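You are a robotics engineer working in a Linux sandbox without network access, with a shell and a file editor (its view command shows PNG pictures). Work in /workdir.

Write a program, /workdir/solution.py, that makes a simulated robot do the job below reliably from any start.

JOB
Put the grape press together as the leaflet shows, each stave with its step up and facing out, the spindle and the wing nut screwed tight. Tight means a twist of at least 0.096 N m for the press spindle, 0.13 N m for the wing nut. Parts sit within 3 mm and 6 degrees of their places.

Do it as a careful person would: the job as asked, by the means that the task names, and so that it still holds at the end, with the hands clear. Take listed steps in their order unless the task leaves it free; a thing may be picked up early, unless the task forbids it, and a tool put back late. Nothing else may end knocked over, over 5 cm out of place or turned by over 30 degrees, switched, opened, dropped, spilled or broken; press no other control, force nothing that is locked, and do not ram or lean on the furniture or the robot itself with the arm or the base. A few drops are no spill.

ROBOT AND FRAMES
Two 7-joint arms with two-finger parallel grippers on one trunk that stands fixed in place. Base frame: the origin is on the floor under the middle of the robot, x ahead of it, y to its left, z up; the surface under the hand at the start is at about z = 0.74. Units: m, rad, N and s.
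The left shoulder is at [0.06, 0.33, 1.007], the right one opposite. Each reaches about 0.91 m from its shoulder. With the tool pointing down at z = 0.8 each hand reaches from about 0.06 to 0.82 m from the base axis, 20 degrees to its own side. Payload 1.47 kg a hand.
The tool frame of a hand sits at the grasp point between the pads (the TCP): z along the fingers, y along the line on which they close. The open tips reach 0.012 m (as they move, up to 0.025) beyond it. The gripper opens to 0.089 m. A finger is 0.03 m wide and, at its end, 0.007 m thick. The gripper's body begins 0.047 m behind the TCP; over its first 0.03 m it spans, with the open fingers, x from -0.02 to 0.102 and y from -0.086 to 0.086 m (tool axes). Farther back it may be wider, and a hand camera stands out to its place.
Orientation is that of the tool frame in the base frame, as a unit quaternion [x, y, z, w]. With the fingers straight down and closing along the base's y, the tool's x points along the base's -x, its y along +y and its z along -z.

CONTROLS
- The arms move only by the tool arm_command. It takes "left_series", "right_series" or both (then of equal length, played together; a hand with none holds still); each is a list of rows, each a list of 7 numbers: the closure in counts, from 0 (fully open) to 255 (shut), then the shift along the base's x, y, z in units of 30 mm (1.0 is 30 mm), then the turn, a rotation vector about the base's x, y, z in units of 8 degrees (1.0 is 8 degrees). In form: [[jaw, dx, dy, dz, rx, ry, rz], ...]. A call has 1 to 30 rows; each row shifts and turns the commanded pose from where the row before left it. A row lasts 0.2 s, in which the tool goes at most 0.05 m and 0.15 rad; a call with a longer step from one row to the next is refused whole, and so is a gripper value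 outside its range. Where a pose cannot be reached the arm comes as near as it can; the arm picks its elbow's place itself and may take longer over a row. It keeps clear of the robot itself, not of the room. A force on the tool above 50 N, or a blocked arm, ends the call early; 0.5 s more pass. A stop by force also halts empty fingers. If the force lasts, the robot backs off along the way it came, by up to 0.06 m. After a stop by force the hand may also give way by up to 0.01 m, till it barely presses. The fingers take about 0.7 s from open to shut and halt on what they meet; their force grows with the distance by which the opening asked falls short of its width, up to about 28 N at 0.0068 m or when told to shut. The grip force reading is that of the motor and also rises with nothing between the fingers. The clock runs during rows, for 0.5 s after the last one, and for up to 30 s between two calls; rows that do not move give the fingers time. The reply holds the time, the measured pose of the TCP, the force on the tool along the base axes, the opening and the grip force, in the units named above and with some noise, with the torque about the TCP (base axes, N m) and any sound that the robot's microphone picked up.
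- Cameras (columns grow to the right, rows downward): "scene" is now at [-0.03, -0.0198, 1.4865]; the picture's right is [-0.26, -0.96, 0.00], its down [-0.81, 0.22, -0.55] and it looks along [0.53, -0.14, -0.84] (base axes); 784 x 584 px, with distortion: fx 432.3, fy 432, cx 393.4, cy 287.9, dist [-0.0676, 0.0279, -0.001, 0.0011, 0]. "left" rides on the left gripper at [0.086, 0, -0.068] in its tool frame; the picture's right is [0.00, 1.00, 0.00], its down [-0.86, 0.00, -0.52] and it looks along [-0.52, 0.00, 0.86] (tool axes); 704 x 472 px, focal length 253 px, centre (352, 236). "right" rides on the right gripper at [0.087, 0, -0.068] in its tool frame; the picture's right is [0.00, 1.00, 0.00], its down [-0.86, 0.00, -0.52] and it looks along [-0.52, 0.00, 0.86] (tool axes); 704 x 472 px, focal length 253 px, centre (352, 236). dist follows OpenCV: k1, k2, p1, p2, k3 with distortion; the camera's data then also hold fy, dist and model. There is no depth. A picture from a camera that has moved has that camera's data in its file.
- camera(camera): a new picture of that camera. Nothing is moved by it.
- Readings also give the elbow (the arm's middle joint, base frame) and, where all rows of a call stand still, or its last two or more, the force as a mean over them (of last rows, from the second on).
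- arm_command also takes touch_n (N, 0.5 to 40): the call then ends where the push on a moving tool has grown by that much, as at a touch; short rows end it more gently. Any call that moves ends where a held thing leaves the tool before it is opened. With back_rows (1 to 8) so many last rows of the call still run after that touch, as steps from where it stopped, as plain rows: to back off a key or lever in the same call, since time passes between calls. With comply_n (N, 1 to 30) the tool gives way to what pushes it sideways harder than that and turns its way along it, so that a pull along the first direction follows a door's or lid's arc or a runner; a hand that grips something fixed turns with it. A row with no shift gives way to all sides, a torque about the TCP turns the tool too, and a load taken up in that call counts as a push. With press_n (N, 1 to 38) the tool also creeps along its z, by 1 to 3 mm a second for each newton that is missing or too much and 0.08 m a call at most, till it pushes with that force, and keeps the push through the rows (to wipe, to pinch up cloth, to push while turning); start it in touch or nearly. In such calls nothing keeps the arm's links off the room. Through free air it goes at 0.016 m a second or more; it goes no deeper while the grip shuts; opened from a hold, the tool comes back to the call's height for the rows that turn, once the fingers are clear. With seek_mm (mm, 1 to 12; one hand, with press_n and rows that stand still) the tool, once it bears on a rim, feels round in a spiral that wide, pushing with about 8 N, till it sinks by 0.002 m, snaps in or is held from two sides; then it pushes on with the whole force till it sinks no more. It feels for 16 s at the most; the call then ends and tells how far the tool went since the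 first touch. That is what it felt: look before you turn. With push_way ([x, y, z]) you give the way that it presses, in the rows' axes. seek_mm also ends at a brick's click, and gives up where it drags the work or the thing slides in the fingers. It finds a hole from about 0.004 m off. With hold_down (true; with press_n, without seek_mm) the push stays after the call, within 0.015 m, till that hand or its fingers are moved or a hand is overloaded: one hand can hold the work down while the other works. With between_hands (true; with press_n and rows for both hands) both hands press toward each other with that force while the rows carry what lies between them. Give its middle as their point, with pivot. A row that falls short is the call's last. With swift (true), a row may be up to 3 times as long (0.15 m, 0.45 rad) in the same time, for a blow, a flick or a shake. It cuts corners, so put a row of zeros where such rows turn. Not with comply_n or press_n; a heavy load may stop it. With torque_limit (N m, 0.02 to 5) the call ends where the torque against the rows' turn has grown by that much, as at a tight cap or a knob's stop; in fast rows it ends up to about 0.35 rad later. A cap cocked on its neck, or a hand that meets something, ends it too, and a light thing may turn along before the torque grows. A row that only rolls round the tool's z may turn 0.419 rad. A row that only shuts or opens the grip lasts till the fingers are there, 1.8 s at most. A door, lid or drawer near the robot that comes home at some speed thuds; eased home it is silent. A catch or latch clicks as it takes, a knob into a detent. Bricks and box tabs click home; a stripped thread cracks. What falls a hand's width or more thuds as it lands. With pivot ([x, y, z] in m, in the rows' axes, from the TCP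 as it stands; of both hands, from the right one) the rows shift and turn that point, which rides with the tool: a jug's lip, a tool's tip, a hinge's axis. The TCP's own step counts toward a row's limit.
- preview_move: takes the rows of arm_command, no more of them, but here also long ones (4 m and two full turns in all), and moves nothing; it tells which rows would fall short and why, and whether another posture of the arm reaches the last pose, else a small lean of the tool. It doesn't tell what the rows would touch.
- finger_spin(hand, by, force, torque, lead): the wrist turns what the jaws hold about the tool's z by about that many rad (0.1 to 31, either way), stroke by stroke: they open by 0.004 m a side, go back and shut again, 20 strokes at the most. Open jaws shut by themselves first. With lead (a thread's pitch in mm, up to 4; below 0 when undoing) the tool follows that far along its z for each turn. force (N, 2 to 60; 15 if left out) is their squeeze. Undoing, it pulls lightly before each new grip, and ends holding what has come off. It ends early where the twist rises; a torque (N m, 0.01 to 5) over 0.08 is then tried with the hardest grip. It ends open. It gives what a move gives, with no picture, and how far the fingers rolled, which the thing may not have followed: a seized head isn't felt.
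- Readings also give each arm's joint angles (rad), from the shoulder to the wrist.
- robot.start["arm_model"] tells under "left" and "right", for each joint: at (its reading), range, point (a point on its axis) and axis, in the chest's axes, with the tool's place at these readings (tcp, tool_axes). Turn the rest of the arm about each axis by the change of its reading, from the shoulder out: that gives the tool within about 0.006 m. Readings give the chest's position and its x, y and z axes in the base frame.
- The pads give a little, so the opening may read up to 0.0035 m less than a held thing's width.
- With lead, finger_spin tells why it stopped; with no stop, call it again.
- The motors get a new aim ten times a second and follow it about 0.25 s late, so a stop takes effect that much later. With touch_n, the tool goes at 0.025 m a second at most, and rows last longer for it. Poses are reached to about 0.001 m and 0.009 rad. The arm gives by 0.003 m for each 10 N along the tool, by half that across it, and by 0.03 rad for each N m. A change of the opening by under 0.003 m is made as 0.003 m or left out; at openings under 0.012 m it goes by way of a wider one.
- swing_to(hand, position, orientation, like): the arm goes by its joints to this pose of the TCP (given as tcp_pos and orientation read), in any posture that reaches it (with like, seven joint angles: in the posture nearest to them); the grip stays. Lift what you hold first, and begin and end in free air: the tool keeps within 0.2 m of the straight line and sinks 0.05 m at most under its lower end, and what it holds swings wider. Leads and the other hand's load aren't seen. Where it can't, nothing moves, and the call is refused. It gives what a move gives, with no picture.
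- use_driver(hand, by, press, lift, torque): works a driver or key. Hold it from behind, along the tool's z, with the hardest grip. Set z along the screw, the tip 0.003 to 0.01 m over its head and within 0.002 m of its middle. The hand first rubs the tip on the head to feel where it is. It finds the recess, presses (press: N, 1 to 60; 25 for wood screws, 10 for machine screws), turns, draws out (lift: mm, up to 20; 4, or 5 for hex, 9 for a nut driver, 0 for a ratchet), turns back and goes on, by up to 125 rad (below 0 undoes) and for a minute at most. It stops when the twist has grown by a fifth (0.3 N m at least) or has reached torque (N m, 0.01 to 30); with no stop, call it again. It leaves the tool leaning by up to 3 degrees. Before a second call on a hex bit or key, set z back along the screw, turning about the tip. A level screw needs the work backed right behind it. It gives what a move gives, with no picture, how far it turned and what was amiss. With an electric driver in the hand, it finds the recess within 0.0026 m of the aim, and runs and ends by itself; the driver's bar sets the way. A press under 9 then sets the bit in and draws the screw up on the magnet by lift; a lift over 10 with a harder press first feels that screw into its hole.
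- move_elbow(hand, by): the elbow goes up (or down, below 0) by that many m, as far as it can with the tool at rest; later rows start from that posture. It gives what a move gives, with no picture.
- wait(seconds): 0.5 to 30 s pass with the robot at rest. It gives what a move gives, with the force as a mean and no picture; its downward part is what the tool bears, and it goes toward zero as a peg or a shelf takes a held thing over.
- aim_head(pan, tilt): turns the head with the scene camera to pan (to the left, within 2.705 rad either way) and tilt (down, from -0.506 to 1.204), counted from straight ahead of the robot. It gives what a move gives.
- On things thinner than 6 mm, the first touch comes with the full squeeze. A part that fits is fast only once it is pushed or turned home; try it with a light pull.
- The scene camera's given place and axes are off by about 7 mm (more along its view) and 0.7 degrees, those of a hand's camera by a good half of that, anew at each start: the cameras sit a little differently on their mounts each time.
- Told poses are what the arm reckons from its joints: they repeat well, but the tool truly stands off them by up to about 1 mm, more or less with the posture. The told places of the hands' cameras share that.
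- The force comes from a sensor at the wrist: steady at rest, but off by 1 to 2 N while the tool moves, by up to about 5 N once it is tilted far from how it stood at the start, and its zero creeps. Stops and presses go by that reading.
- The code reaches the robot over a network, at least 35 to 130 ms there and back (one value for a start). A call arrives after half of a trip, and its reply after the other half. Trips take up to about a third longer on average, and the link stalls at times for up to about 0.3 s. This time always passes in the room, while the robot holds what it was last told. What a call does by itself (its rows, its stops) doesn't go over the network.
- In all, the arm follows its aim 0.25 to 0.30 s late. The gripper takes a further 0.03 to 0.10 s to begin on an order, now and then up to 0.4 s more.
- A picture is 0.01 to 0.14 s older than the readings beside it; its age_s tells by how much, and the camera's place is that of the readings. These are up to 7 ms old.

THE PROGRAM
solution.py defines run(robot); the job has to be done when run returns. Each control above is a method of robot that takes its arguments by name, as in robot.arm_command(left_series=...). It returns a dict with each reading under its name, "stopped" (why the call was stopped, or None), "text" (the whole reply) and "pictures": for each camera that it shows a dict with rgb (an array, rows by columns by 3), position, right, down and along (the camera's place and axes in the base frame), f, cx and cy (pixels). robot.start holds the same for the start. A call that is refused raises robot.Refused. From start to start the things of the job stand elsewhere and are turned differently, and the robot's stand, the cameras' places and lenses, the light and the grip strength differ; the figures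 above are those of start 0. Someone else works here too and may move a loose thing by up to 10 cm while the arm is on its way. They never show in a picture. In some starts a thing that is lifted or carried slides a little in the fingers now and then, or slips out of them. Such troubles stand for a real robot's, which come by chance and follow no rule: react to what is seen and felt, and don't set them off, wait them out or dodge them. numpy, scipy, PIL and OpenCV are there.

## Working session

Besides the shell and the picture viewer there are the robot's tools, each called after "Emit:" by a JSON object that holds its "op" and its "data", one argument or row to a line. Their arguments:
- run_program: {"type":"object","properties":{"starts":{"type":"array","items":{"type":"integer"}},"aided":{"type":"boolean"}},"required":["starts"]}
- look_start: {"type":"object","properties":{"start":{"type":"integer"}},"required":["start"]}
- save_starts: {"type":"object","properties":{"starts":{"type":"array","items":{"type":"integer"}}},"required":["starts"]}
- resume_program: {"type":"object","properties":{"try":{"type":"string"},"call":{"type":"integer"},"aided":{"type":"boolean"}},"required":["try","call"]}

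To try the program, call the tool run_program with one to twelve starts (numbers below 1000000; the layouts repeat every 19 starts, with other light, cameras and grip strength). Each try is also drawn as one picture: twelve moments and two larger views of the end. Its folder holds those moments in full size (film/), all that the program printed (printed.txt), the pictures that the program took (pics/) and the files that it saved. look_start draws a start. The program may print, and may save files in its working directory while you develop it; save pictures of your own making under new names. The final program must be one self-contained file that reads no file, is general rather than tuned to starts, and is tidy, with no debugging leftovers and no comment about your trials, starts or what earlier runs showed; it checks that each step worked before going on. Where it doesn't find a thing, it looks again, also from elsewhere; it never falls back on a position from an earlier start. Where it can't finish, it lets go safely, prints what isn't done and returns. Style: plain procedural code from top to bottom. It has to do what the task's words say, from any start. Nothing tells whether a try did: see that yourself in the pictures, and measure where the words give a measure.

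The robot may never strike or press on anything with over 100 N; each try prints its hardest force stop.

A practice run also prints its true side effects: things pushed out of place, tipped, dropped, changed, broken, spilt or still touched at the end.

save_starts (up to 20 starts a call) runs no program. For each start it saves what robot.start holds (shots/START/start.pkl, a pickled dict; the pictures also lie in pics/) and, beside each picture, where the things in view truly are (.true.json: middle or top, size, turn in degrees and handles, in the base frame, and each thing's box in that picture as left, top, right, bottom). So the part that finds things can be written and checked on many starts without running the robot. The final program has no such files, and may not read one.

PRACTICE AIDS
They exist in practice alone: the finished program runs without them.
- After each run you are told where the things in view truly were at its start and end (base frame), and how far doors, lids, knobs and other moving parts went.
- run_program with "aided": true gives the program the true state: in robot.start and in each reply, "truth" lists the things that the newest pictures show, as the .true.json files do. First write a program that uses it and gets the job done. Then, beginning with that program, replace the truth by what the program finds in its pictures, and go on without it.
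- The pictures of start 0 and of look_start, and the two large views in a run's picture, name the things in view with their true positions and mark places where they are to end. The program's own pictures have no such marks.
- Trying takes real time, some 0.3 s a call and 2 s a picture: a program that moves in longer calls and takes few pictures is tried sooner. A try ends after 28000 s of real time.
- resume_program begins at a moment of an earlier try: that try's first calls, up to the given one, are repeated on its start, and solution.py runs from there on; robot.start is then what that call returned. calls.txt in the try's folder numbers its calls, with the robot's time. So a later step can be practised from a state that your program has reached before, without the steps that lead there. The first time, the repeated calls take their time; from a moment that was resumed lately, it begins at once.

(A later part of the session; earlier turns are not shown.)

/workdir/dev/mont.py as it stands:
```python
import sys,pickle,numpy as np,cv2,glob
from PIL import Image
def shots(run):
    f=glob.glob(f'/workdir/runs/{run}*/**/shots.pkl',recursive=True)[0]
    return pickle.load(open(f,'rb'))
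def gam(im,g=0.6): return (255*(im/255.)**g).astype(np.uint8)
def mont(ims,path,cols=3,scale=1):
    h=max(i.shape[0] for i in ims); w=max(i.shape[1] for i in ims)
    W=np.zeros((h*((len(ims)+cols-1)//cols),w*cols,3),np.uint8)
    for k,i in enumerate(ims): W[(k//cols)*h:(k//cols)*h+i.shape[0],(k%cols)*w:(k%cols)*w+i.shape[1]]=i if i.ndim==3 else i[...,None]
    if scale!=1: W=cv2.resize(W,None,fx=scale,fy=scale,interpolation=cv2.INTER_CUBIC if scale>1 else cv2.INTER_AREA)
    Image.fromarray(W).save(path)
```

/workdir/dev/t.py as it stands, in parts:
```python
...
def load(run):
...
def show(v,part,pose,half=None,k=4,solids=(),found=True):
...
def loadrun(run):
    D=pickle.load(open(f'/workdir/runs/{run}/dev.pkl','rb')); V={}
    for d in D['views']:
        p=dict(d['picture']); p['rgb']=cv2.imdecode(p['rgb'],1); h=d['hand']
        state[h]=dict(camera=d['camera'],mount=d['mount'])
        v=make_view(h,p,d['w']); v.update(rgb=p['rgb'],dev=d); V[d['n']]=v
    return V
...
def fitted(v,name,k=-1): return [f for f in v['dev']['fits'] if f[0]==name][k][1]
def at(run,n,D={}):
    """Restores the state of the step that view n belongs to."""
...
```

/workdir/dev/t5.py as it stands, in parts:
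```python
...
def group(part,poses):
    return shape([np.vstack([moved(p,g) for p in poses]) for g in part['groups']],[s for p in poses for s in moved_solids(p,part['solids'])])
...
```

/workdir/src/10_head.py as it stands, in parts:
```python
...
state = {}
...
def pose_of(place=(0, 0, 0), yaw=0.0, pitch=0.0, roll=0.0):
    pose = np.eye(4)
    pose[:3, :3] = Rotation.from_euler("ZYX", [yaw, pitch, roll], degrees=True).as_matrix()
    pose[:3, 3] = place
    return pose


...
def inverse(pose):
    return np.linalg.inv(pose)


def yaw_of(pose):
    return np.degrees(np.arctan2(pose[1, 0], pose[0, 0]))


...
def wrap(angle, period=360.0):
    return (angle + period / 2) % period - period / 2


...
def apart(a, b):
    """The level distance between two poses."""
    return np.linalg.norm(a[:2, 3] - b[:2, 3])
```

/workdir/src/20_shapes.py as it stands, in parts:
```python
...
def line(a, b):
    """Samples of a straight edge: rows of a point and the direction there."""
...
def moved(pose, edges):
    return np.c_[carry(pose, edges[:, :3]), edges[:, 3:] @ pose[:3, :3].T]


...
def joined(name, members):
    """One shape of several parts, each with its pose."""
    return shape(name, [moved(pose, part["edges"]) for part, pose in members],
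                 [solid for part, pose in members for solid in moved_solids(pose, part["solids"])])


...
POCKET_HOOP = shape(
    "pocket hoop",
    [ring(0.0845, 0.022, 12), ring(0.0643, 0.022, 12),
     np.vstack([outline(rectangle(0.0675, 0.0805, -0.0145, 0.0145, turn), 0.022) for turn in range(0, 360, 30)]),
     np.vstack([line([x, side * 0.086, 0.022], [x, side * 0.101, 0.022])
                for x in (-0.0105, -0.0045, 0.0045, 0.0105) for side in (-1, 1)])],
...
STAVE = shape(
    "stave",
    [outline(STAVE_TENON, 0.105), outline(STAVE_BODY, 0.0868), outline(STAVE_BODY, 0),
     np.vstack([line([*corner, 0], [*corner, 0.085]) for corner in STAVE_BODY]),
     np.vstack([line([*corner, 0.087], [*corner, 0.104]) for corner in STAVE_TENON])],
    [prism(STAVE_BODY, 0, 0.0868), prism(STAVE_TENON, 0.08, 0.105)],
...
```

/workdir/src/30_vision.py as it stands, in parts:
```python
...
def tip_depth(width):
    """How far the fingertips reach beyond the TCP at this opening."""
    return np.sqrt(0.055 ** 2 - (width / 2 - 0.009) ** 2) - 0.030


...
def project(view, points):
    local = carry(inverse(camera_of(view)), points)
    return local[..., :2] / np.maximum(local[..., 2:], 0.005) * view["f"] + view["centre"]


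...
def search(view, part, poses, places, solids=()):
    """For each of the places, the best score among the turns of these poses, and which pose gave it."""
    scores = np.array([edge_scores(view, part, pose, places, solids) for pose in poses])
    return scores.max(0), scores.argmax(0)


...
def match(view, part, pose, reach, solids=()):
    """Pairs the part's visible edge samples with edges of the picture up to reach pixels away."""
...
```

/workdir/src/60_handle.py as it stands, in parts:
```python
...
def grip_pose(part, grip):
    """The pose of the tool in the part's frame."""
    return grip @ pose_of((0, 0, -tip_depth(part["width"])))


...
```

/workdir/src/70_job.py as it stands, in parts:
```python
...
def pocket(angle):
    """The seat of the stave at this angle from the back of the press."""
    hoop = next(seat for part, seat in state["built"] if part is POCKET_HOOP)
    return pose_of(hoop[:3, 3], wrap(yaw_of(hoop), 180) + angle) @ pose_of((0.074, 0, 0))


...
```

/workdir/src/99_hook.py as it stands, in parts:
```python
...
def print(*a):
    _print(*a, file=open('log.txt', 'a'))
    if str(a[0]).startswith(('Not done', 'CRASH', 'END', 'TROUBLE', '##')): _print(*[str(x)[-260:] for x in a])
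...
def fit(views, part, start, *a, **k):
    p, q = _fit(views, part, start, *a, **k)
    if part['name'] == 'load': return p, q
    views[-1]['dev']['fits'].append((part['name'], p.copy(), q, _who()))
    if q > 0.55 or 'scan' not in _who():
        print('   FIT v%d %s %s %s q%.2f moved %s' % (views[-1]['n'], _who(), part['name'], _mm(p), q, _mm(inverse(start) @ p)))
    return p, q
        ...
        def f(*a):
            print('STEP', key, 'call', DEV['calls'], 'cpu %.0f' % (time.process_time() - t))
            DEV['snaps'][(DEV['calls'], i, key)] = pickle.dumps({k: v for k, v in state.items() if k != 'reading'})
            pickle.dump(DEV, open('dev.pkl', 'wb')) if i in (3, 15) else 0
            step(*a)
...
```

```bash
cd /workdir && cat > /tmp/a.py <<'E'
exec(open('/workdir/dev/t.py').read())
run='021_start80'; V=loadrun(run)
ims=[]
for n in (183,273,351):
    if n not in V: n=min(k for k in V if k>n)
    at(run,n); v=V[n]; 
    press=fitted(v,'press'); state['press']=press
    grip=grip_pose(STAVE,STAVE['grips'][0]); 
    print(n,v['dev']['who'],yaw_of(v['tool']))
    ang=0 if n==183 else 60
    P=press@pocket(ang)
    grips=[grip_pose(STAVE,g) for g in STAVE['grips']]
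    grip=min(grips,key=lambda g:abs(wrap(yaw_of(P@g)-yaw_of(v['tool']))))
    S=v['tool']@inverse(grip)
    part=joined('x',[(POCKET_HOOP,press@[s for p,s in state['built'] if p is POCKET_HOOP][0]),(STAVE,S)])
    c=project(v,S[:3,3]); 
    im=show(v,STAVE,S,half=70,k=4)
    e=moved(np.eye(4),part['edges']); 
    ims.append(im)
cv2.imwrite('/tmp/a.png',np.hstack(ims)[...,::-1])
E
python3 /tmp/a.py
```

```text
183 stand_stave/look 89.59402198887955
273 stand_stave/look -30.237901242000223
351 stand_stave/look -30.604398973299784
```

View /tmp/a.png

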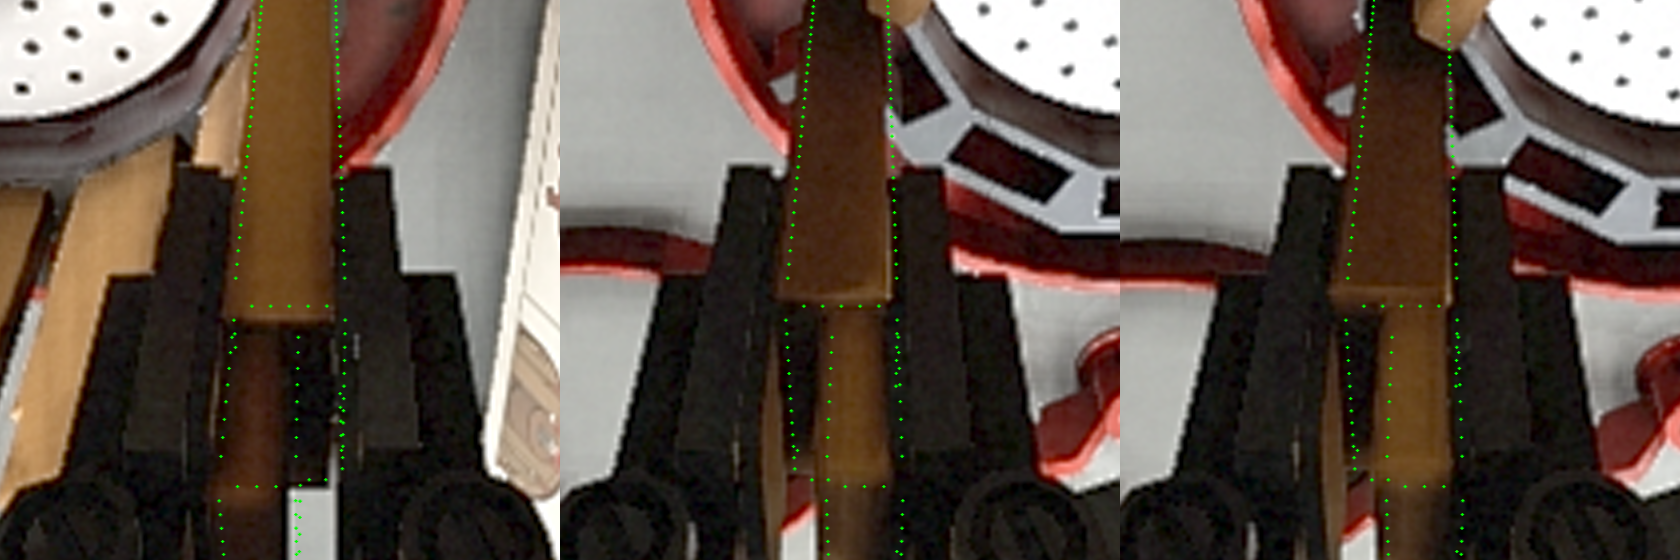

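```bash
cd /workdir && sed -n '183,187p' runs/021_start80/calls.txt | cut -c1-400; cat runs/021_start80/printed.txt | tail -5; python3 - <<'E'
import pickle
s=pickle.load(open('/workdir/shots/0/start.pkl','rb'))
print(s.keys())
E
```

```text
183 354.6 s camera
184 357.2 s arm_command
185 360.8 s arm_command
186 362.2 s arm_command
187 363.5 s arm_command
TROUBLE c485 the stave doesn't go in
TROUBLE c563 the stave doesn't go in
TROUBLE c641 the stave doesn't go in
Not done, because the stave doesn't go in: the back staves, the front staves, the top hoop, the spindle, the pressing plate, the first block, the second block, the wing nut.
END calls 652 cpu 51
dict_keys(['stopped', 'text', 'time', 'left_tcp_pos', 'left_orientation', 'left_wrist_force', 'left_ft_torque', 'left_grip_width', 'left_grasp_force', 'left_joint angles', 'left_elbow', 'right_tcp_pos', 'right_orientation', 'right_wrist_force', 'right_ft_torque', 'right_grip_width', 'right_grasp_force', 'right_joint angles', 'right_elbow', 'chest position', 'chest axes', 'head pan, tilt', 'pictures', 'arm_model'])
```

```bash
cd /workdir && cat > dev/t14.py <<'E'
exec(open('/workdir/dev/t.py').read())
import re
def parse(run):
    L=open(f'/workdir/runs/{run}/log.txt').read().split('\n'); out=[]; cur=None; ang=None
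    for l in L:
        m=re.match(r'\s+FIT v(\d+) stand_stave/see_press',l)
        if m: cur=dict(n=int(m.group(1)),pecks=[]); out.append(cur)
        if l.startswith('  SET') or l.startswith('STEP'): cur=None
        m=re.match(r' c(\d+) \d+ [lr] stand_stave/set_in \[(\S+) (\S+) (\S+)\|(\S+) t(\S+)\]',l)
        if m and cur is not None:
            p=np.array([float(m.group(i)) for i in (2,3,4)])/1000; cur['pecks'].append((p,'TOUCH' in l))
    return out
R=[]
for s in (77,78,79,80,81,82,83,84,86):
    run=f'021_start{s}'; V=loadrun(run)
    for c in parse(run):
        n=c['n']; at(run,n); v=V[n]; state[v['hand']]['mount']=v['dev']['mount']
        press=fitted(v,'press'); state['press']=press
        ang=min(range(0,360,30),key=lambda a:apart(press@pocket(a),v['tool'])); P=press@pocket(ang)
        grip=min([grip_pose(STAVE,g) for g in STAVE['grips']],key=lambda g:abs(wrap(yaw_of(P@g)-yaw_of(v['tool']))))
        tips=v['tool']@pose_of((0,0,tip_depth(STAVE['width']))); lie=inverse(tips)@v['tool']@inverse(grip)
        held=joined('load',[(STAVE,lie)])
        pose,q=max((fit([v],held,tips@pose_of((x,0,0)),[0.002,0.002,0.001,0.01,0.03,0.01]) for x in (-0.002,0,0.002)),key=lambda f:f[1])
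        d=inverse(tips)@pose; rv=np.degrees(Rotation.from_matrix(d[:3,:3]).as_rotvec())
        nom=(v['tool']@inverse(grip))[:3,3]; fitb=(pose@lie)[:3,3]
        Rt=v['tool'][:3,:3]
        pk=[(p,t) for p,t in c['pecks'] if (t and p[2]>0.888) or 0.880<p[2]<0.888]
        res=[(Rt.T@(p-v['tool'][:3,3]+nom-P[:3,3])*1000,Rt.T@(p-v['tool'][:3,3]+fitb-P[:3,3])*1000,p[2]<0.888) for p,t in pk]
        R.append(dict(run=s,n=n,hand=v['hand'],res=res,d=d[:3,3],rv=rv,q=q))
        print(s,n,v['hand'][0],ang,'q%.2f'%q,d[:3,3]*1000,rv,'bottom',Rt.T@(fitb-nom)*1000,'pecks',len(res),'last nom',res[-1][0][:2],'fit',res[-1][1][:2],res[-1][2])
pickle.dump(R,open('/tmp/R.pkl','wb'))
E
python3 dev/t14.py > /tmp/o.txt; grep "^80\|^83\|^79" /tmp/o.txt; cat > /tmp/b.py <<'E'
import pickle,numpy as np,cv2
R=pickle.load(open('/tmp/R.pkl','rb')); ims=[]
for k in (0,1):
    im=np.full((600,600,3),255,np.uint8)
    for g in range(-5,6): cv2.line(im,(300+g*55,0),(300+g*55,600),(220,220,220) if g else (0,0,0)); cv2.line(im,(0,300+g*55),(600,300+g*55),(220,220,220) if g else (0,0,0))
    for r in R:
        if len(r['res'])>=19 and r['run']==80 and r['n']>300: continue
        for x in r['res']:
            cv2.circle(im,(int(300+x[k][0]*55),int(300+x[k][1]*55)),3,(0,160,0) if x[2] else (0,0,255),-1)
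    ims.append(im)
cv2.imwrite('/tmp/a.png',np.hstack(ims))
E
python3 /tmp/b.py
```

```text
79 123 l 270 q0.84 [ 2.2   0.97 -1.05] [ 0.1  -0.19  0.15] bottom [ 1.99  0.86 -1.05] pecks 1 last nom [-0.17  0.84] fit [1.82 1.7 ] True
79 143 l 300 q0.85 [ 1.72  1.11 -0.57] [-0.22 -0.02 -0.48] bottom [ 1.7   1.36 -0.57] pecks 1 last nom [-0.79  0.26] fit [0.91 1.63] True
79 163 l 330 q0.84 [ 1.91  1.   -0.62] [ 0.08 -0.1  -0.33] bottom [ 1.79  0.91 -0.62] pecks 4 last nom [-0.37  0.16] fit [1.42 1.07] True
79 192 l 0 q0.83 [ 3.06  1.09 -0.98] [-0.05 -0.4  -0.37] bottom [ 2.61  1.15 -0.98] pecks 3 last nom [-2.12  0.3 ] fit [0.49 1.44] True
79 218 l 30 q0.79 [ 1.82  1.09 -0.1 ] [-0.1  -0.07 -0.2 ] bottom [ 1.74  1.2  -0.1 ] pecks 1 last nom [-1.15 -0.34] fit [0.59 0.86] True
79 238 l 60 q0.88 [-2.31  0.62  0.19] [ 0.04 -0.77 -0.05] bottom [-3.18  0.58  0.18] pecks 6 last nom [0.4  0.32] fit [-2.78  0.9 ] True
79 273 l 90 q0.79 [ 2.37  0.94 -0.57] [ 0.07  0.08 -0.59] bottom [ 2.45  0.85 -0.57] pecks 1 last nom [-1.38 -0.09] fit [1.07 0.76] True
79 293 l 240 q0.90 [ 2.9   0.83 -1.41] [0.02 0.39 0.3 ] bottom [ 3.34  0.8  -1.41] pecks 1 last nom [ 0.18 -0.02] fit [3.52 0.78] True
79 313 l 210 q0.75 [1.68 0.67 0.28] [-0.64  0.5   0.16] bottom [2.24 1.39 0.27] pecks 1 last nom [-1.2 -0. ] fit [1.04 1.39] True
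79 333 l 180 q0.76 [ 1.14  1.17 -1.5 ] [-0.16 -2.01 -0.42] bottom [-1.14  1.36 -1.54] pecks 1 last nom [-0.97  0.51] fit [-2.11  1.87] True
79 353 l 150 q0.83 [ 2.55  0.91 -0.89] [ 0.13  0.15 -0.35] bottom [ 2.72  0.76 -0.89] pecks 1 last nom [-1.13 -0.37] fit [1.59 0.39] True
79 373 l 120 q0.86 [ 2.89  0.99 -0.83] [-0.03  0.65  0.08] bottom [ 3.62  1.02 -0.83] pecks 1 last nom [-0.76 -0.16] fit [2.87 0.86] True
80 122 r 270 q0.80 [-0.6  -0.34  0.48] [0.26 0.47 0.03] bottom [-0.07 -0.63  0.48] pecks 1 last nom [0.4  0.44] fit [ 0.33 -0.19] True
80 142 r 300 q0.76 [-0.81 -0.18  0.09] [-0.04  0.2  -0.16] bottom [-0.59 -0.13  0.09] pecks 1 last nom [-0.23 -0.01] fit [-0.81 -0.14] True
80 162 r 330 q0.77 [-0.65 -0.21  0.52] [-0.08  0.6  -0.18] bottom [ 0.03 -0.12  0.52] pecks 1 last nom [0.04 0.37] fit [0.07 0.25] True
80 183 l 0 q0.89 [-1.81 -0.98  0.22] [-0.48  0.42 -0.42] bottom [-1.33 -0.44  0.21] pecks 17 last nom [0.99 0.18] fit [-0.34 -0.26] True
80 252 r 30 q0.79 [ 1.18 -0.2  -0.38] [-0.25  0.28 -0.28] bottom [ 1.5   0.08 -0.38] pecks 1 last nom [-0.63  0.73] fit [0.87 0.81] True
80 273 l 60 q0.71 [ 2.98 -0.74 -0.81] [-0.18 -0.25 -0.36] bottom [ 2.7  -0.53 -0.82] pecks 19 last nom [ 2.33 -2.16] fit [ 5.03 -2.69] False
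80 351 l 60 q0.69 [ 3.03 -0.95 -0.51] [-0.14 -0.18 -0.04] bottom [ 2.82 -0.79 -0.51] pecks 19 last nom [ 2.78 -2.16] fit [ 5.61 -2.95] False
80 429 l 60 q0.73 [ 2.09 -0.9  -1.96] [ 0.09 -0.79 -0.68] bottom [ 1.18 -1.   -1.96] pecks 19 last nom [ 2.97 -2.28] fit [ 4.16 -3.29] False
80 507 l 60 q0.68 [ 4.07 -0.85 -1.2 ] [-0.13 -0.   -0.  ] bottom [ 4.07 -0.7  -1.2 ] pecks 19 last nom [ 1.94 -1.63] fit [ 6.02 -2.33] False
80 585 l 60 q0.71 [ 3.77 -0.86 -1.56] [-0.1  -0.78  0.01] bottom [ 2.89 -0.74 -1.56] pecks 19 last nom [ 2.51 -2.07] fit [ 5.4  -2.81] False
83 129 l 90 q0.79 [ 3.25 -0.72 -0.31] [-0.02  0.95 -0.07] bottom [ 4.32 -0.69 -0.32] pecks 1 last nom [0.64 0.28] fit [ 4.96 -0.41] True
83 149 r 270 q0.82 [ 0.06 -0.35 -0.4 ] [0.01 0.6  0.42] bottom [ 0.74 -0.36 -0.41] pecks 1 last nom [ 0.4  -0.56] fit [ 1.14 -0.92] True
83 170 l 90 q0.74 [-0.98 -0.43  0.27] [-0.4   2.05  0.5 ] bottom [1.34 0.03 0.23] pecks 6 last nom [0.75 0.8 ] fit [2.09 0.82] True
83 205 r 300 q0.84 [-0.44 -0.23  0.42] [-0.14  0.15  0.24] bottom [-0.26 -0.07  0.42] pecks 1 last nom [ 0.27 -0.2 ] fit [ 0.01 -0.28] True
83 226 l 90 q0.73 [ 0.04 -0.39 -0.79] [-0.59 -0.33  0.37] bottom [-0.33  0.28 -0.8 ] pecks 1 last nom [0.34 0.36] fit [0.   0.64] True
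83 246 r 330 q0.89 [-1.27 -0.17 -0.04] [-0.35 -0.43  0.14] bottom [-1.76  0.22 -0.04] pecks 1 last nom [0.76 0.33] fit [-1.    0.55] True
83 267 l 90 q0.73 [ 0.21 -0.41 -0.34] [-0.54 -0.54  0.41] bottom [-0.4   0.2  -0.35] pecks 6 last nom [ 0.78 -0.05] fit [0.38 0.15] True
83 302 r 0 q0.86 [-0.09 -0.22 -0.51] [-0.14 -0.6  -0.05] bottom [-0.76 -0.06 -0.51] pecks 1 last nom [1.4  0.44] fit [0.63 0.39] True
83 323 l 30 q0.75 [ 3.63 -0.67 -0.72] [-0.07  0.12 -0.8 ] bottom [ 3.77 -0.59 -0.72] pecks 1 last nom [0.43 0.92] fit [4.2  0.33] True
83 343 l 60 q0.74 [-1.17 -0.62 -0.6 ] [ 0.31 -0.27  0.64] bottom [-1.47 -0.98 -0.6 ] pecks 19 last nom [ 2.19 -1.4 ] fit [ 0.72 -2.37] False
83 424 l 60 q0.76 [-1.23 -0.51 -0.42] [-0.07  0.46 -0.31] bottom [-0.71 -0.43 -0.42] pecks 19 last nom [ 2.48 -1.89] fit [ 1.77 -2.32] False
83 505 l 60 q0.76 [-1.54 -0.62 -0.37] [0.14 0.49 0.19] bottom [-0.98 -0.78 -0.38] pecks 10 last nom [-0.87 -0.6 ] fit [-1.85 -1.38] True
83 552 l 90 q0.82 [ 0.36 -0.6  -0.07] [-0.09  3.34  0.54] bottom [ 4.14 -0.48 -0.18] pecks 6 last nom [1.82 0.13] fit [ 5.96 -0.35] True
83 587 l 240 q0.66 [-1.96 -0.52 -0.09] [-0.06  0.9  -0.14] bottom [-0.95 -0.46 -0.1 ] pecks 3 last nom [-0.72 -0.35] fit [-1.66 -0.82] True
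83 613 l 210 q0.68 [ 0.03 -0.67  0.39] [-0.09 -0.8   0.07] bottom [-0.88 -0.57  0.38] pecks 3 last nom [-1.68 -0.35] fit [-2.56 -0.92] True
83 639 l 180 q0.74 [ 2.79 -0.51  0.17] [-0.32  0.71 -0.15] bottom [ 3.59 -0.15  0.16] pecks 1 last nom [-1.41 -1.  ] fit [ 2.18 -1.14] True
83 659 l 150 q0.68 [-2.76 -0.12  0.86] [-0.83 -0.26  0.52] bottom [-3.07  0.82  0.85] pecks 5 last nom [-1.21  1.26] fit [-4.28  2.08] True
83 691 l 120 q0.70 [ 0.43 -0.44 -0.14] [-0.45  0.34  0.22] bottom [ 0.81  0.07 -0.14] pecks 5 last nom [0.19 1.13] fit [1.   1.21] True
```

View /tmp/a.png

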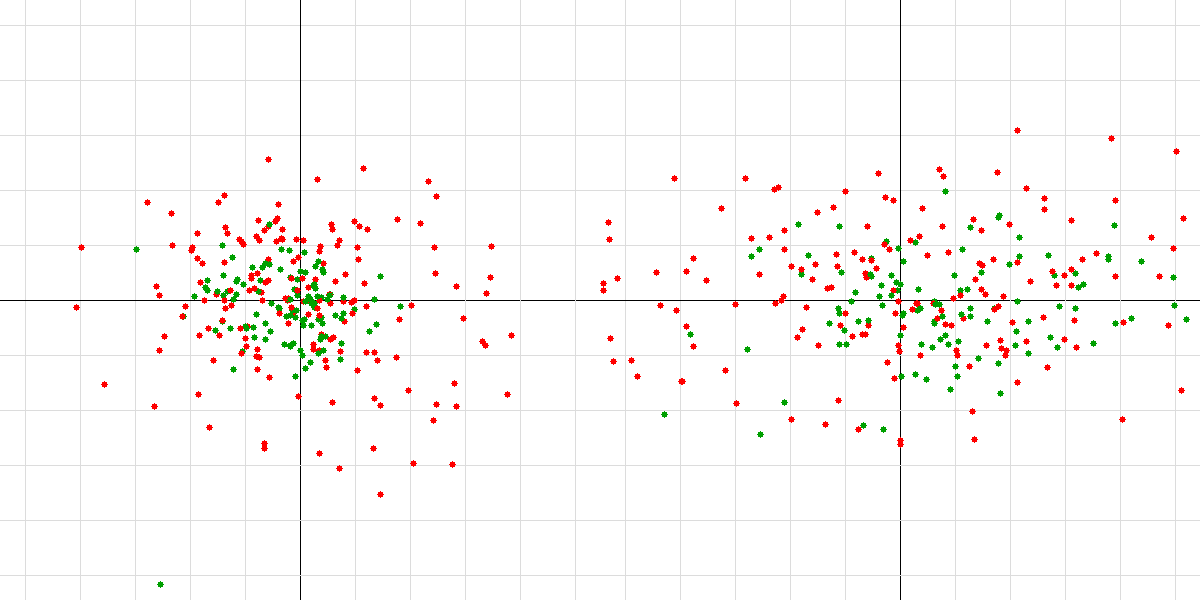

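```bash
cd /workdir && cat > /tmp/a.py <<'E'
exec(open('/workdir/dev/t.py').read())
run='021_start79'; V=loadrun(run)
ims=[];ims2=[]
for n in (218,238,273,293):
    at(run,n); v=V[n]; state[v['hand']]['mount']=v['dev']['mount']
    press=fitted(v,'press'); state['press']=press
    ang=min(range(0,360,30),key=lambda a:apart(press@pocket(a),v['tool'])); P=press@pocket(ang)
    grips=[grip_pose(STAVE,g) for g in STAVE['grips']]
    grip=min(grips,key=lambda g:abs(wrap(yaw_of(P@g)-yaw_of(v['tool']))))
    S=v['tool']@inverse(grip)
    ims.append(show(v,STAVE,S,half=110,k=2)[:,90:350])
    w=V[max(k for k in V if k<n)]; rack=fitted(w,'stave rack'); st=fitted(w,'stave')
    print(n,w['dev']['who'],yaw_of(w['tool']),w['tool'][:3,3]*1000,st[:3,3]*1000,rack[:3,3]*1000, w['dev']['mount']*1000)
    ims2.append(show(w,STAVE,st,half=55,k=4)[:,90:350])
cv2.imwrite('/tmp/a.png',cv2.resize(np.vstack([np.hstack(ims),np.hstack(ims2)])[...,::-1],None,fx=1.4,fy=1.4,interpolation=cv2.INTER_CUBIC))
E
python3 /tmp/a.py; grep -n "grasp\|FIT.*stave" runs/021_start79/log.txt | sed -n '45,75p' | cut -c1-150
```

```text
218 sight/look -66.54124186541014 [614.09 175.26 910.82] [613.93 172.75 745.72] [611.44 253.75 740.16] [-0.84 -1.83 -1.64  5.62  4.48  0.68]
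238 sight/look 113.34538091915505 [588.5  380.59 910.61] [589.43 379.42 745.4 ] [611.93 252.46 739.88] [-0.84 -1.83 -1.64  5.62  4.48  0.68]
273 sight/look -66.536990535639 [610.21 335.11 910.67] [609.62 334.3  745.67] [611.77 253.46 740.15] [-0.84 -1.83 -1.64  5.62  4.48  0.68]
293 sight/look -66.62716042061551 [629.27 290.56 911.48] [629.13 288.58 745.68] [611.53 253.73 740.16] [-0.84 -1.83 -1.64  5.62  4.48  0.68]
210: c184 364 l stave_from_rack/grasp [593.9 219.2 875.4|-66.3 t0.2] F[0.0, -0.3, -0.1] T[0.05, 0.02, -0.01] w25.8 
211: c185 366 l stave_from_rack/grasp [594.4 219.0 845.0|-66.3 t0.2] F[0.0, -0.6, -0.3] T[0.1, 0.03, -0.01] w25.8 
212: c186 368 l stave_from_rack/grasp [593.7 219.0 835.5|-66.3 t0.2] F[-0.1, 0.1, -0.1] T[-0.02, 0.01, -0.01] w25.8 
213: c187 369 l grasp/set_jaws [593.8 219.0 835.6|-66.8 t0.2] F[0.2, -0.2, 0.2] T[0.03, 0.04, -0.01] w11.9 
214: c188 371 l grasp/rise [594.2 219.2 875.6|-66.8 t0.2] F[0.0, -0.5, -0.3] T[0.08, 0.02, -0.02] w11.9 
218:   FIT v192 stand_stave/see_press press [492.9 -38.7 739.8|3.1 t0.0] q0.80 moved [0.3 0.3 -0.7|-0.0 t0.0]
233:   FIT v205 confirm/refit stave [566.3 -34.2 780.4|3.3 t0.0] q0.86 moved [-0.0 0.0 0.1|0.4 t0.0]
238:   FIT v209 sight/refit stave rack [611.4 253.8 740.2|-156.6 t0.0] q0.94 moved [0.1 0.1 -0.3|0.0 t0.0]
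239:   FIT v209 stave_from_rack/refit stave [613.9 172.8 745.7|-156.2 t0.0] q0.87 moved [-0.1 0.3 0.2|0.4 t0.0]
240: c210 414 l stave_from_rack/grasp [614.1 173.2 875.4|-66.6 t0.1] F[-0.1, -0.3, -0.2] T[0.06, 0.02, -0.01] w25.8 
241: c211 416 l stave_from_rack/grasp [613.6 173.2 845.1|-66.6 t0.1] F[0.0, -0.1, -0.1] T[0.03, 0.02, -0.01] w25.8 
242: c212 418 l stave_from_rack/grasp [613.9 172.8 835.2|-66.6 t0.1] F[0.0, -0.3, -0.3] T[0.06, 0.01, -0.01] w25.8 
243: c213 420 l grasp/set_jaws [614.0 172.8 835.3|-66.6 t0.1] F[-0.1, -0.2, 0.0] T[0.06, 0.01, -0.01] w11.9 
244: c214 422 l grasp/rise [613.7 173.0 875.5|-66.6 t0.1] F[0.0, -0.1, -0.7] T[0.04, 0.02, -0.02] w11.9 
248:   FIT v218 stand_stave/see_press press [493.1 -38.9 739.8|2.9 t0.0] q0.80 moved [0.4 -0.3 -0.7|-0.0 t0.0]
257:   FIT v225 confirm/refit stave [554.5 1.6 780.0|31.6 t0.0] q0.80 moved [0.2 0.8 0.1|-1.1 t0.0]
262:   FIT v229 sight/refit stave rack [611.9 252.5 739.9|-156.5 t0.0] q0.97 moved [0.1 1.4 -0.6|0.1 t0.0]
263:   FIT v229 stave_from_rack/refit stave [589.4 379.4 745.4|-157.8 t0.0] q0.89 moved [0.0 -0.4 0.1|-1.2 t0.0]
264: c230 454 l stave_from_rack/grasp [589.6 379.4 875.2|113.3 t0.1] F[-0.2, -0.1, -0.3] T[0.03, 0.0, -0.01] w25.8 
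265: c231 456 l stave_from_rack/grasp [589.6 379.4 844.7|113.3 t0.1] F[-0.6, -0.2, -0.2] T[0.04, -0.06, -0.01] w25.8 
266: c232 458 l stave_from_rack/grasp [589.3 379.6 834.9|113.3 t0.1] F[-0.2, -0.2, -0.3] T[0.05, -0.02, -0.01] w25.8 
267: c233 460 l grasp/set_jaws [589.4 379.6 835.0|113.3 t0.1] F[-0.3, -0.5, 0.0] T[0.08, -0.02, -0.01] w11.9 
268: c234 462 l grasp/rise [589.6 379.2 875.0|113.3 t0.1] F[-0.3, 0.0, -0.4] T[0.01, -0.02, -0.01] w11.9 
272:   FIT v238 stand_stave/see_press press [492.6 -38.2 740.0|2.9 t0.0] q0.76 moved [-0.2 -0.2 -0.5|0.0 t0.0]
296:   FIT v260 confirm/refit stave [526.2 27.7 780.7|62.4 t0.0] q0.86 moved [0.2 -0.1 0.1|-0.4 t0.0]
301:   FIT v264 sight/refit stave rack [611.8 253.5 740.1|-156.6 t0.0] q0.95 moved [0.2 -0.1 -0.4|-0.1 t0.0]
302:   FIT v264 stave_from_rack/refit stave [609.6 334.3 745.7|-156.6 t0.0] q0.93 moved [0.2 0.9 0.1|-0.1 t0.0]
303: c265 517 l stave_from_rack/grasp [609.4 334.5 875.5|-66.6 t0.2] F[-0.4, -0.1, -0.3] T[0.03, -0.04, -0.01] w25.8 
304: c266 520 l stave_from_rack/grasp [609.6 334.5 845.2|-66.6 t0.2] F[-0.3, -0.1, -0.4] T[0.03, -0.03, -0.01] w25.8 
305: c267 521 l stave_from_rack/grasp [609.9 334.6 835.8|-66.6 t0.2] F[-0.7, 0.2, -0.3] T[-0.01, -0.08, -0.01] w25.8 
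306: c268 523 l grasp/set_jaws [609.9 334.6 835.8|-66.6 t0.2] F[-0.7, 0.1, -0.3] T[-0.01, -0.08, -0.01] w11.9 
```

View /tmp/a.png

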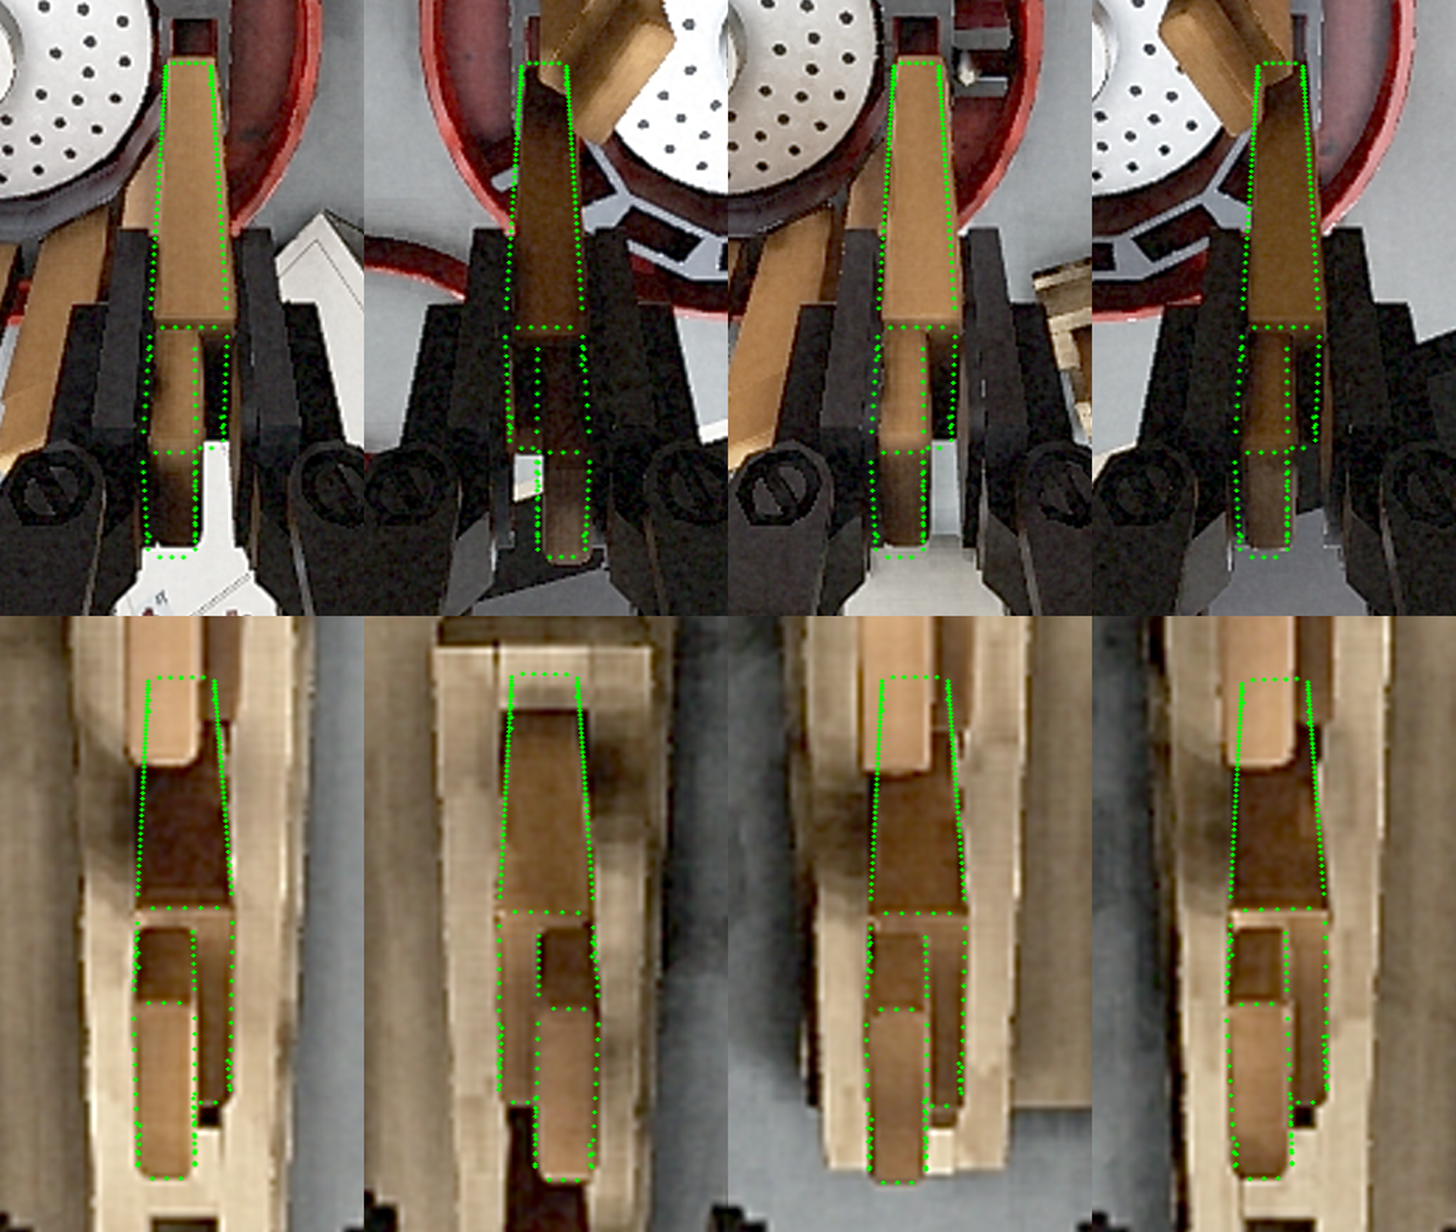

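```bash
cd /workdir && cat > /tmp/c.py <<'E'
import pickle,numpy as np,re
R=pickle.load(open('/tmp/R.pkl','rb')); last=None
for r in R:
    L=open(f"/workdir/runs/021_start{r['run']}/log.txt").read().split('\n')
    g=None;f=None
    for l in L:
        m=re.match(r' c(\d+) ',l)
        if m and int(m.group(1))>r['n']: break
        if 'grasp/set_jaws' in l: g=l
    if r['run']!=last: print('==',r['run']); last=r['run']
    d=r['d']*1000; e=r['res'][-1]
    print(r['n'],r['hand'][0],re.search(r'\[(.*?)\]',g).group(1).ljust(32),'top %.1f'%(0.48*(d[0]-0.04*17.45*r['rv'][1])+0.88*d[2]),'bot %.1f'%(0.91*(d[0]+0.065*17.45*r['rv'][1])+0.42*d[2]),'y %.1f'%d[1],'n',len(r['res']),'ok at %.1f %.1f'%(e[0][0],e[0][1]) if e[2] else 'FAIL')
E
python3 /tmp/c.py | head -90
```

```text
== 77
119 r 471.4 65.6 834.9|-96.5 t0.1      top 0.3 bot 0.5 y 0.2 n 3 ok at -1.2 -0.8
145 r 477.6 115.8 835.5|-96.2 t0.2     top -0.1 bot 0.8 y 0.3 n 3 ok at -1.9 -0.1
171 r 531.3 59.4 835.6|-96.3 t0.2      top 0.2 bot 0.5 y 0.3 n 1 ok at -1.4 -0.4
192 l 481.3 165.3 836.1|-96.5 t0.2     top -0.8 bot 3.9 y -0.1 n 1 ok at 0.5 0.7
212 l 486.7 214.0 835.1|83.7 t0.1      top -0.2 bot -0.2 y -0.1 n 1 ok at 0.0 -0.5
233 r 537.1 109.2 835.4|-96.5 t0.1     top 0.2 bot 0.4 y 0.3 n 3 ok at -3.0 -0.9
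260 l 492.8 264.7 835.1|-96.6 t0.2     top 0.2 bot 1.0 y -0.2 n 1 ok at 0.5 -0.1
281 r 541.8 157.9 835.5|83.4 t0.2      top -0.1 bot -1.1 y 0.2 n 6 ok at -0.2 -0.4
317 l 497.9 313.8 835.4|-96.5 t0.2     top 0.3 bot 0.1 y 0.1 n 1 ok at 0.2 -0.0
337 l 546.7 208.8 835.1|-96.3 t0.1     top 0.1 bot 0.5 y 0.3 n 1 ok at -0.7 -0.6
357 l 552.4 258.5 834.9|-96.3 t0.3     top -0.2 bot 0.3 y 0.4 n 1 ok at 0.2 0.0
377 l 557.5 307.3 835.6|-96.6 t0.2     top 0.2 bot 2.5 y -0.1 n 1 ok at -0.0 -0.1
== 78
125 r 647.2 48.7 835.7|-91.1 t0.2      top -0.3 bot 0.2 y 0.1 n 3 ok at -0.2 -0.9
152 l 650.5 147.4 835.2|-91.3 t0.3     top -0.6 bot -0.1 y -0.8 n 5 ok at -1.1 0.9
184 r 611.3 -64.5 870.7|-179.8 t0.2    top 0.3 bot -0.5 y -0.1 n 1 ok at 0.1 0.5
205 l 648.6 97.2 835.5|-91.1 t0.2      top 0.4 bot 1.7 y -1.0 n 1 ok at -0.1 0.8
225 r 611.2 -64.6 870.4|180.0 t0.0     top -0.7 bot -0.5 y 0.1 n 1 ok at 0.3 -0.6
246 l 651.0 197.1 835.5|-91.5 t0.2     top 0.7 bot 3.1 y -1.0 n 1 ok at 0.4 -0.1
266 r 611.6 -64.9 870.0|179.9 t0.2     top -0.0 bot -0.3 y 0.2 n 1 ok at -0.4 0.1
287 l 652.5 246.6 835.8|-91.1 t0.2     top 0.5 bot 2.4 y -1.0 n 5 ok at 0.1 1.0
319 r 611.9 -65.2 870.6|179.7 t0.1     top -0.9 bot -0.0 y 0.0 n 1 ok at -1.0 -0.3
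340 l 653.9 297.3 834.6|-91.1 t0.1     top 1.3 bot 4.8 y -0.9 n 1 ok at -0.1 1.4
360 r 611.9 -65.0 870.8|179.8 t0.1     top 0.7 bot 1.4 y 0.1 n 6 ok at -0.1 0.2
396 l 710.8 145.0 835.1|-91.1 t0.0     top -0.8 bot -1.2 y -1.1 n 1 ok at 0.3 1.0
416 l 708.7 95.6 835.3|-91.1 t0.2      top -0.5 bot -0.5 y -0.7 n 1 ok at 0.7 1.1
436 r 573.6 -75.3 870.6|30.0 t0.2      top 0.8 bot 0.6 y 0.1 n 1 ok at -0.1 0.3
457 l 711.6 196.0 834.9|-91.1 t0.2     top 0.5 bot 4.1 y -1.0 n 1 ok at -0.3 0.8
477 r 573.1 -75.5 870.3|29.9 t0.2      top 0.5 bot 1.3 y 0.1 n 3 ok at -1.3 -0.1
504 l 712.5 245.8 835.1|-91.5 t0.2     top -0.6 bot -0.9 y -0.9 n 2 ok at 1.4 -0.0
527 l 714.2 295.2 834.9|-91.3 t0.2     top 0.5 bot 0.6 y -0.8 n 1 ok at 0.3 0.1
== 79
123 l 534.5 356.2 835.5|-66.7 t0.0     top 0.2 bot 1.4 y 1.0 n 1 ok at -0.2 0.8
143 l 554.4 310.2 835.6|-66.5 t0.1     top 0.3 bot 1.3 y 1.1 n 1 ok at -0.8 0.3
163 l 574.2 264.1 835.8|-66.6 t0.1     top 0.4 bot 1.4 y 1.0 n 4 ok at -0.4 0.2
192 l 593.8 219.0 835.6|-66.8 t0.2     top 0.7 bot 2.0 y 1.1 n 3 ok at -2.1 0.3
218 l 614.0 172.8 835.3|-66.6 t0.1     top 0.8 bot 1.5 y 1.1 n 1 ok at -1.1 -0.3
238 l 589.4 379.6 835.0|113.3 t0.1     top -0.7 bot -2.8 y 0.6 n 6 ok at 0.4 0.3
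273 l 609.9 334.6 835.8|-66.6 t0.2     top 0.6 bot 2.0 y 0.9 n 1 ok at -1.4 -0.1
293 l 629.3 288.4 835.5|-66.7 t0.2     top 0.0 bot 2.4 y 0.8 n 1 ok at 0.2 -0.0
313 l 634.1 127.6 835.1|-66.7 t0.1     top 0.9 bot 2.2 y 0.7 n 1 ok at -1.2 -0.0
333 l 648.9 242.9 835.8|-66.4 t0.1     top -0.1 bot -1.7 y 1.2 n 1 ok at -1.0 0.5
353 l 668.6 196.8 835.2|-66.7 t0.3     top 0.4 bot 2.1 y 0.9 n 1 ok at -1.1 -0.4
373 l 688.4 151.2 835.5|-66.7 t0.1     top 0.4 bot 2.9 y 1.0 n 1 ok at -0.8 -0.2
== 80
122 r 574.7 42.7 835.3|-81.7 t0.2      top -0.0 bot 0.1 y -0.3 n 1 ok at 0.4 0.4
142 r 568.3 91.7 835.5|-81.8 t0.2      top -0.4 bot -0.5 y -0.2 n 1 ok at -0.2 -0.0
162 r 560.6 141.4 835.3|-81.6 t0.1     top -0.1 bot 0.2 y -0.2 n 1 ok at 0.0 0.4
183 l 547.8 239.2 835.0|-81.6 t0.3     top -0.8 bot -1.1 y -1.0 n 17 ok at 1.0 0.2
252 r 634.4 51.5 836.0|-81.6 t0.1      top 0.1 bot 1.2 y -0.2 n 1 ok at -0.6 0.7
273 l 554.7 188.1 835.8|98.3 t0.3      top 0.8 bot 2.1 y -0.7 n 19 FAIL
351 l 555.2 188.0 835.6|98.2 t0.1      top 1.1 bot 2.4 y -1.0 n 19 FAIL
429 l 555.0 187.3 835.5|98.3 t0.2      top -0.5 bot 0.3 y -0.9 n 19 FAIL
507 l 555.0 188.0 835.7|98.2 t0.1      top 0.9 bot 3.2 y -0.9 n 19 FAIL
585 l 555.1 188.6 835.7|98.3 t0.2      top 0.7 bot 2.0 y -0.9 n 19 FAIL
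== 81
119 r 521.9 18.3 835.5|-92.4 t0.2      top -0.5 bot -1.4 y -0.9 n 1 ok at 0.0 0.9
139 r 524.4 68.0 836.1|-92.4 t0.2      top -0.6 bot -0.6 y -0.9 n 1 ok at 0.2 -0.1
159 r 581.9 16.2 835.3|-92.4 t0.3      top 1.0 bot 0.2 y -0.8 n 1 ok at 0.1 0.4
179 r 526.3 118.2 835.5|-92.6 t0.1     top -0.4 bot -0.9 y -0.7 n 2 ok at 0.1 -0.9
202 r 584.1 65.6 835.6|-92.5 t0.0      top 0.8 bot 1.0 y -0.9 n 1 ok at 0.4 -0.5
223 l 528.8 168.4 836.0|87.7 t0.1      top -0.4 bot -0.2 y -0.0 n 1 ok at 0.1 1.2
243 l 531.4 220.2 835.5|-92.4 t0.2     top -1.5 bot -6.6 y -0.0 n 1 ok at -1.7 -0.2
264 r 586.8 114.3 835.5|87.6 t0.1      top -0.0 bot 0.7 y -1.0 n 1 ok at -0.6 -0.7
285 l 533.8 269.6 835.0|-92.6 t0.2     top -0.4 bot -1.4 y 0.6 n 4 ok at -1.0 0.5
314 l 589.0 167.4 835.7|-92.5 t0.2     top -0.8 bot -0.7 y 0.6 n 1 ok at -0.2 0.8
334 l 591.7 217.2 835.6|-92.4 t0.0     top -0.4 bot -0.1 y 0.7 n 1 ok at -0.5 0.6
354 l 594.0 266.5 835.6|-92.8 t0.3     top 0.4 bot 2.6 y 0.3 n 1 ok at 0.3 -0.1
== 82
123 l 585.5 180.0 835.9|-89.2 t0.0     top -0.1 bot 1.1 y 0.1 n 1 ok at 0.2 0.1
143 l 584.8 229.7 835.6|-89.1 t0.2     top 0.2 bot 0.3 y 0.1 n 1 ok at 1.3 0.6
163 l 586.0 130.3 835.9|-89.2 t0.2     top 0.9 bot 1.1 y 0.2 n 1 ok at 0.3 6.0
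183 l 585.2 280.2 835.4|-89.2 t0.3     top 0.3 bot 1.3 y 0.3 n 1 ok at 0.4 0.7
203 l 584.0 330.8 835.5|-89.1 t0.3     top 0.1 bot 1.2 y -0.0 n 1 ok at -0.6 0.4
223 l 583.1 379.3 835.7|90.5 t0.1      top 0.4 bot 0.2 y 0.1 n 1 ok at -0.0 -0.4
243 l 645.4 181.2 835.6|-89.4 t0.0     top 0.8 bot 1.6 y 0.0 n 1 ok at -1.4 0.4
263 l 645.0 231.5 835.9|-89.5 t0.3     top 0.6 bot 1.3 y 0.3 n 1 ok at -0.1 -0.2
283 l 645.8 131.1 835.7|-89.2 t0.2     top -0.0 bot 2.7 y -0.1 n 1 ok at 0.3 -0.3
303 l 644.4 281.0 835.3|-89.5 t0.3     top 0.5 bot 2.4 y 0.2 n 1 ok at 0.1 -0.5
323 l 644.1 331.5 835.3|-89.4 t0.2     top 0.6 bot 3.5 y 0.0 n 1 ok at -0.5 -0.7
343 l 643.4 380.6 835.2|-89.1 t0.3     top 1.2 bot 1.6 y 0.1 n 2 ok at -0.6 -1.4
== 83
129 l 641.1 103.8 835.9|-100.3 t0.2    top 1.0 bot 3.8 y -0.7 n 1 ok at 0.6 0.3
149 r 562.5 -16.8 869.9|180.0 t0.3     top -0.5 bot 0.5 y -0.3 n 1 ok at 0.4 -0.6
170 l 649.8 152.8 836.2|-100.3 t0.1    top -0.9 bot 1.3 y -0.4 n 6 ok at 0.8 0.8
205 r 562.9 -15.9 870.2|179.7 t0.1     top 0.1 bot -0.1 y -0.2 n 1 ok at 0.3 -0.2
226 l 659.0 202.6 835.3|-100.3 t0.2    top -0.6 bot -0.6 y -0.4 n 1 ok at 0.3 0.4
246 r 562.4 -16.6 869.6|179.8 t0.3     top -0.5 bot -1.6 y -0.2 n 1 ok at 0.8 0.3
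267 l 668.3 251.7 835.9|-100.4 t0.1    top -0.0 bot -0.5 y -0.4 n 6 ok at 0.8 -0.1Exception ignored on flushing sys.stdout:
BrokenPipeError: [Errno 32] Broken pipe
```

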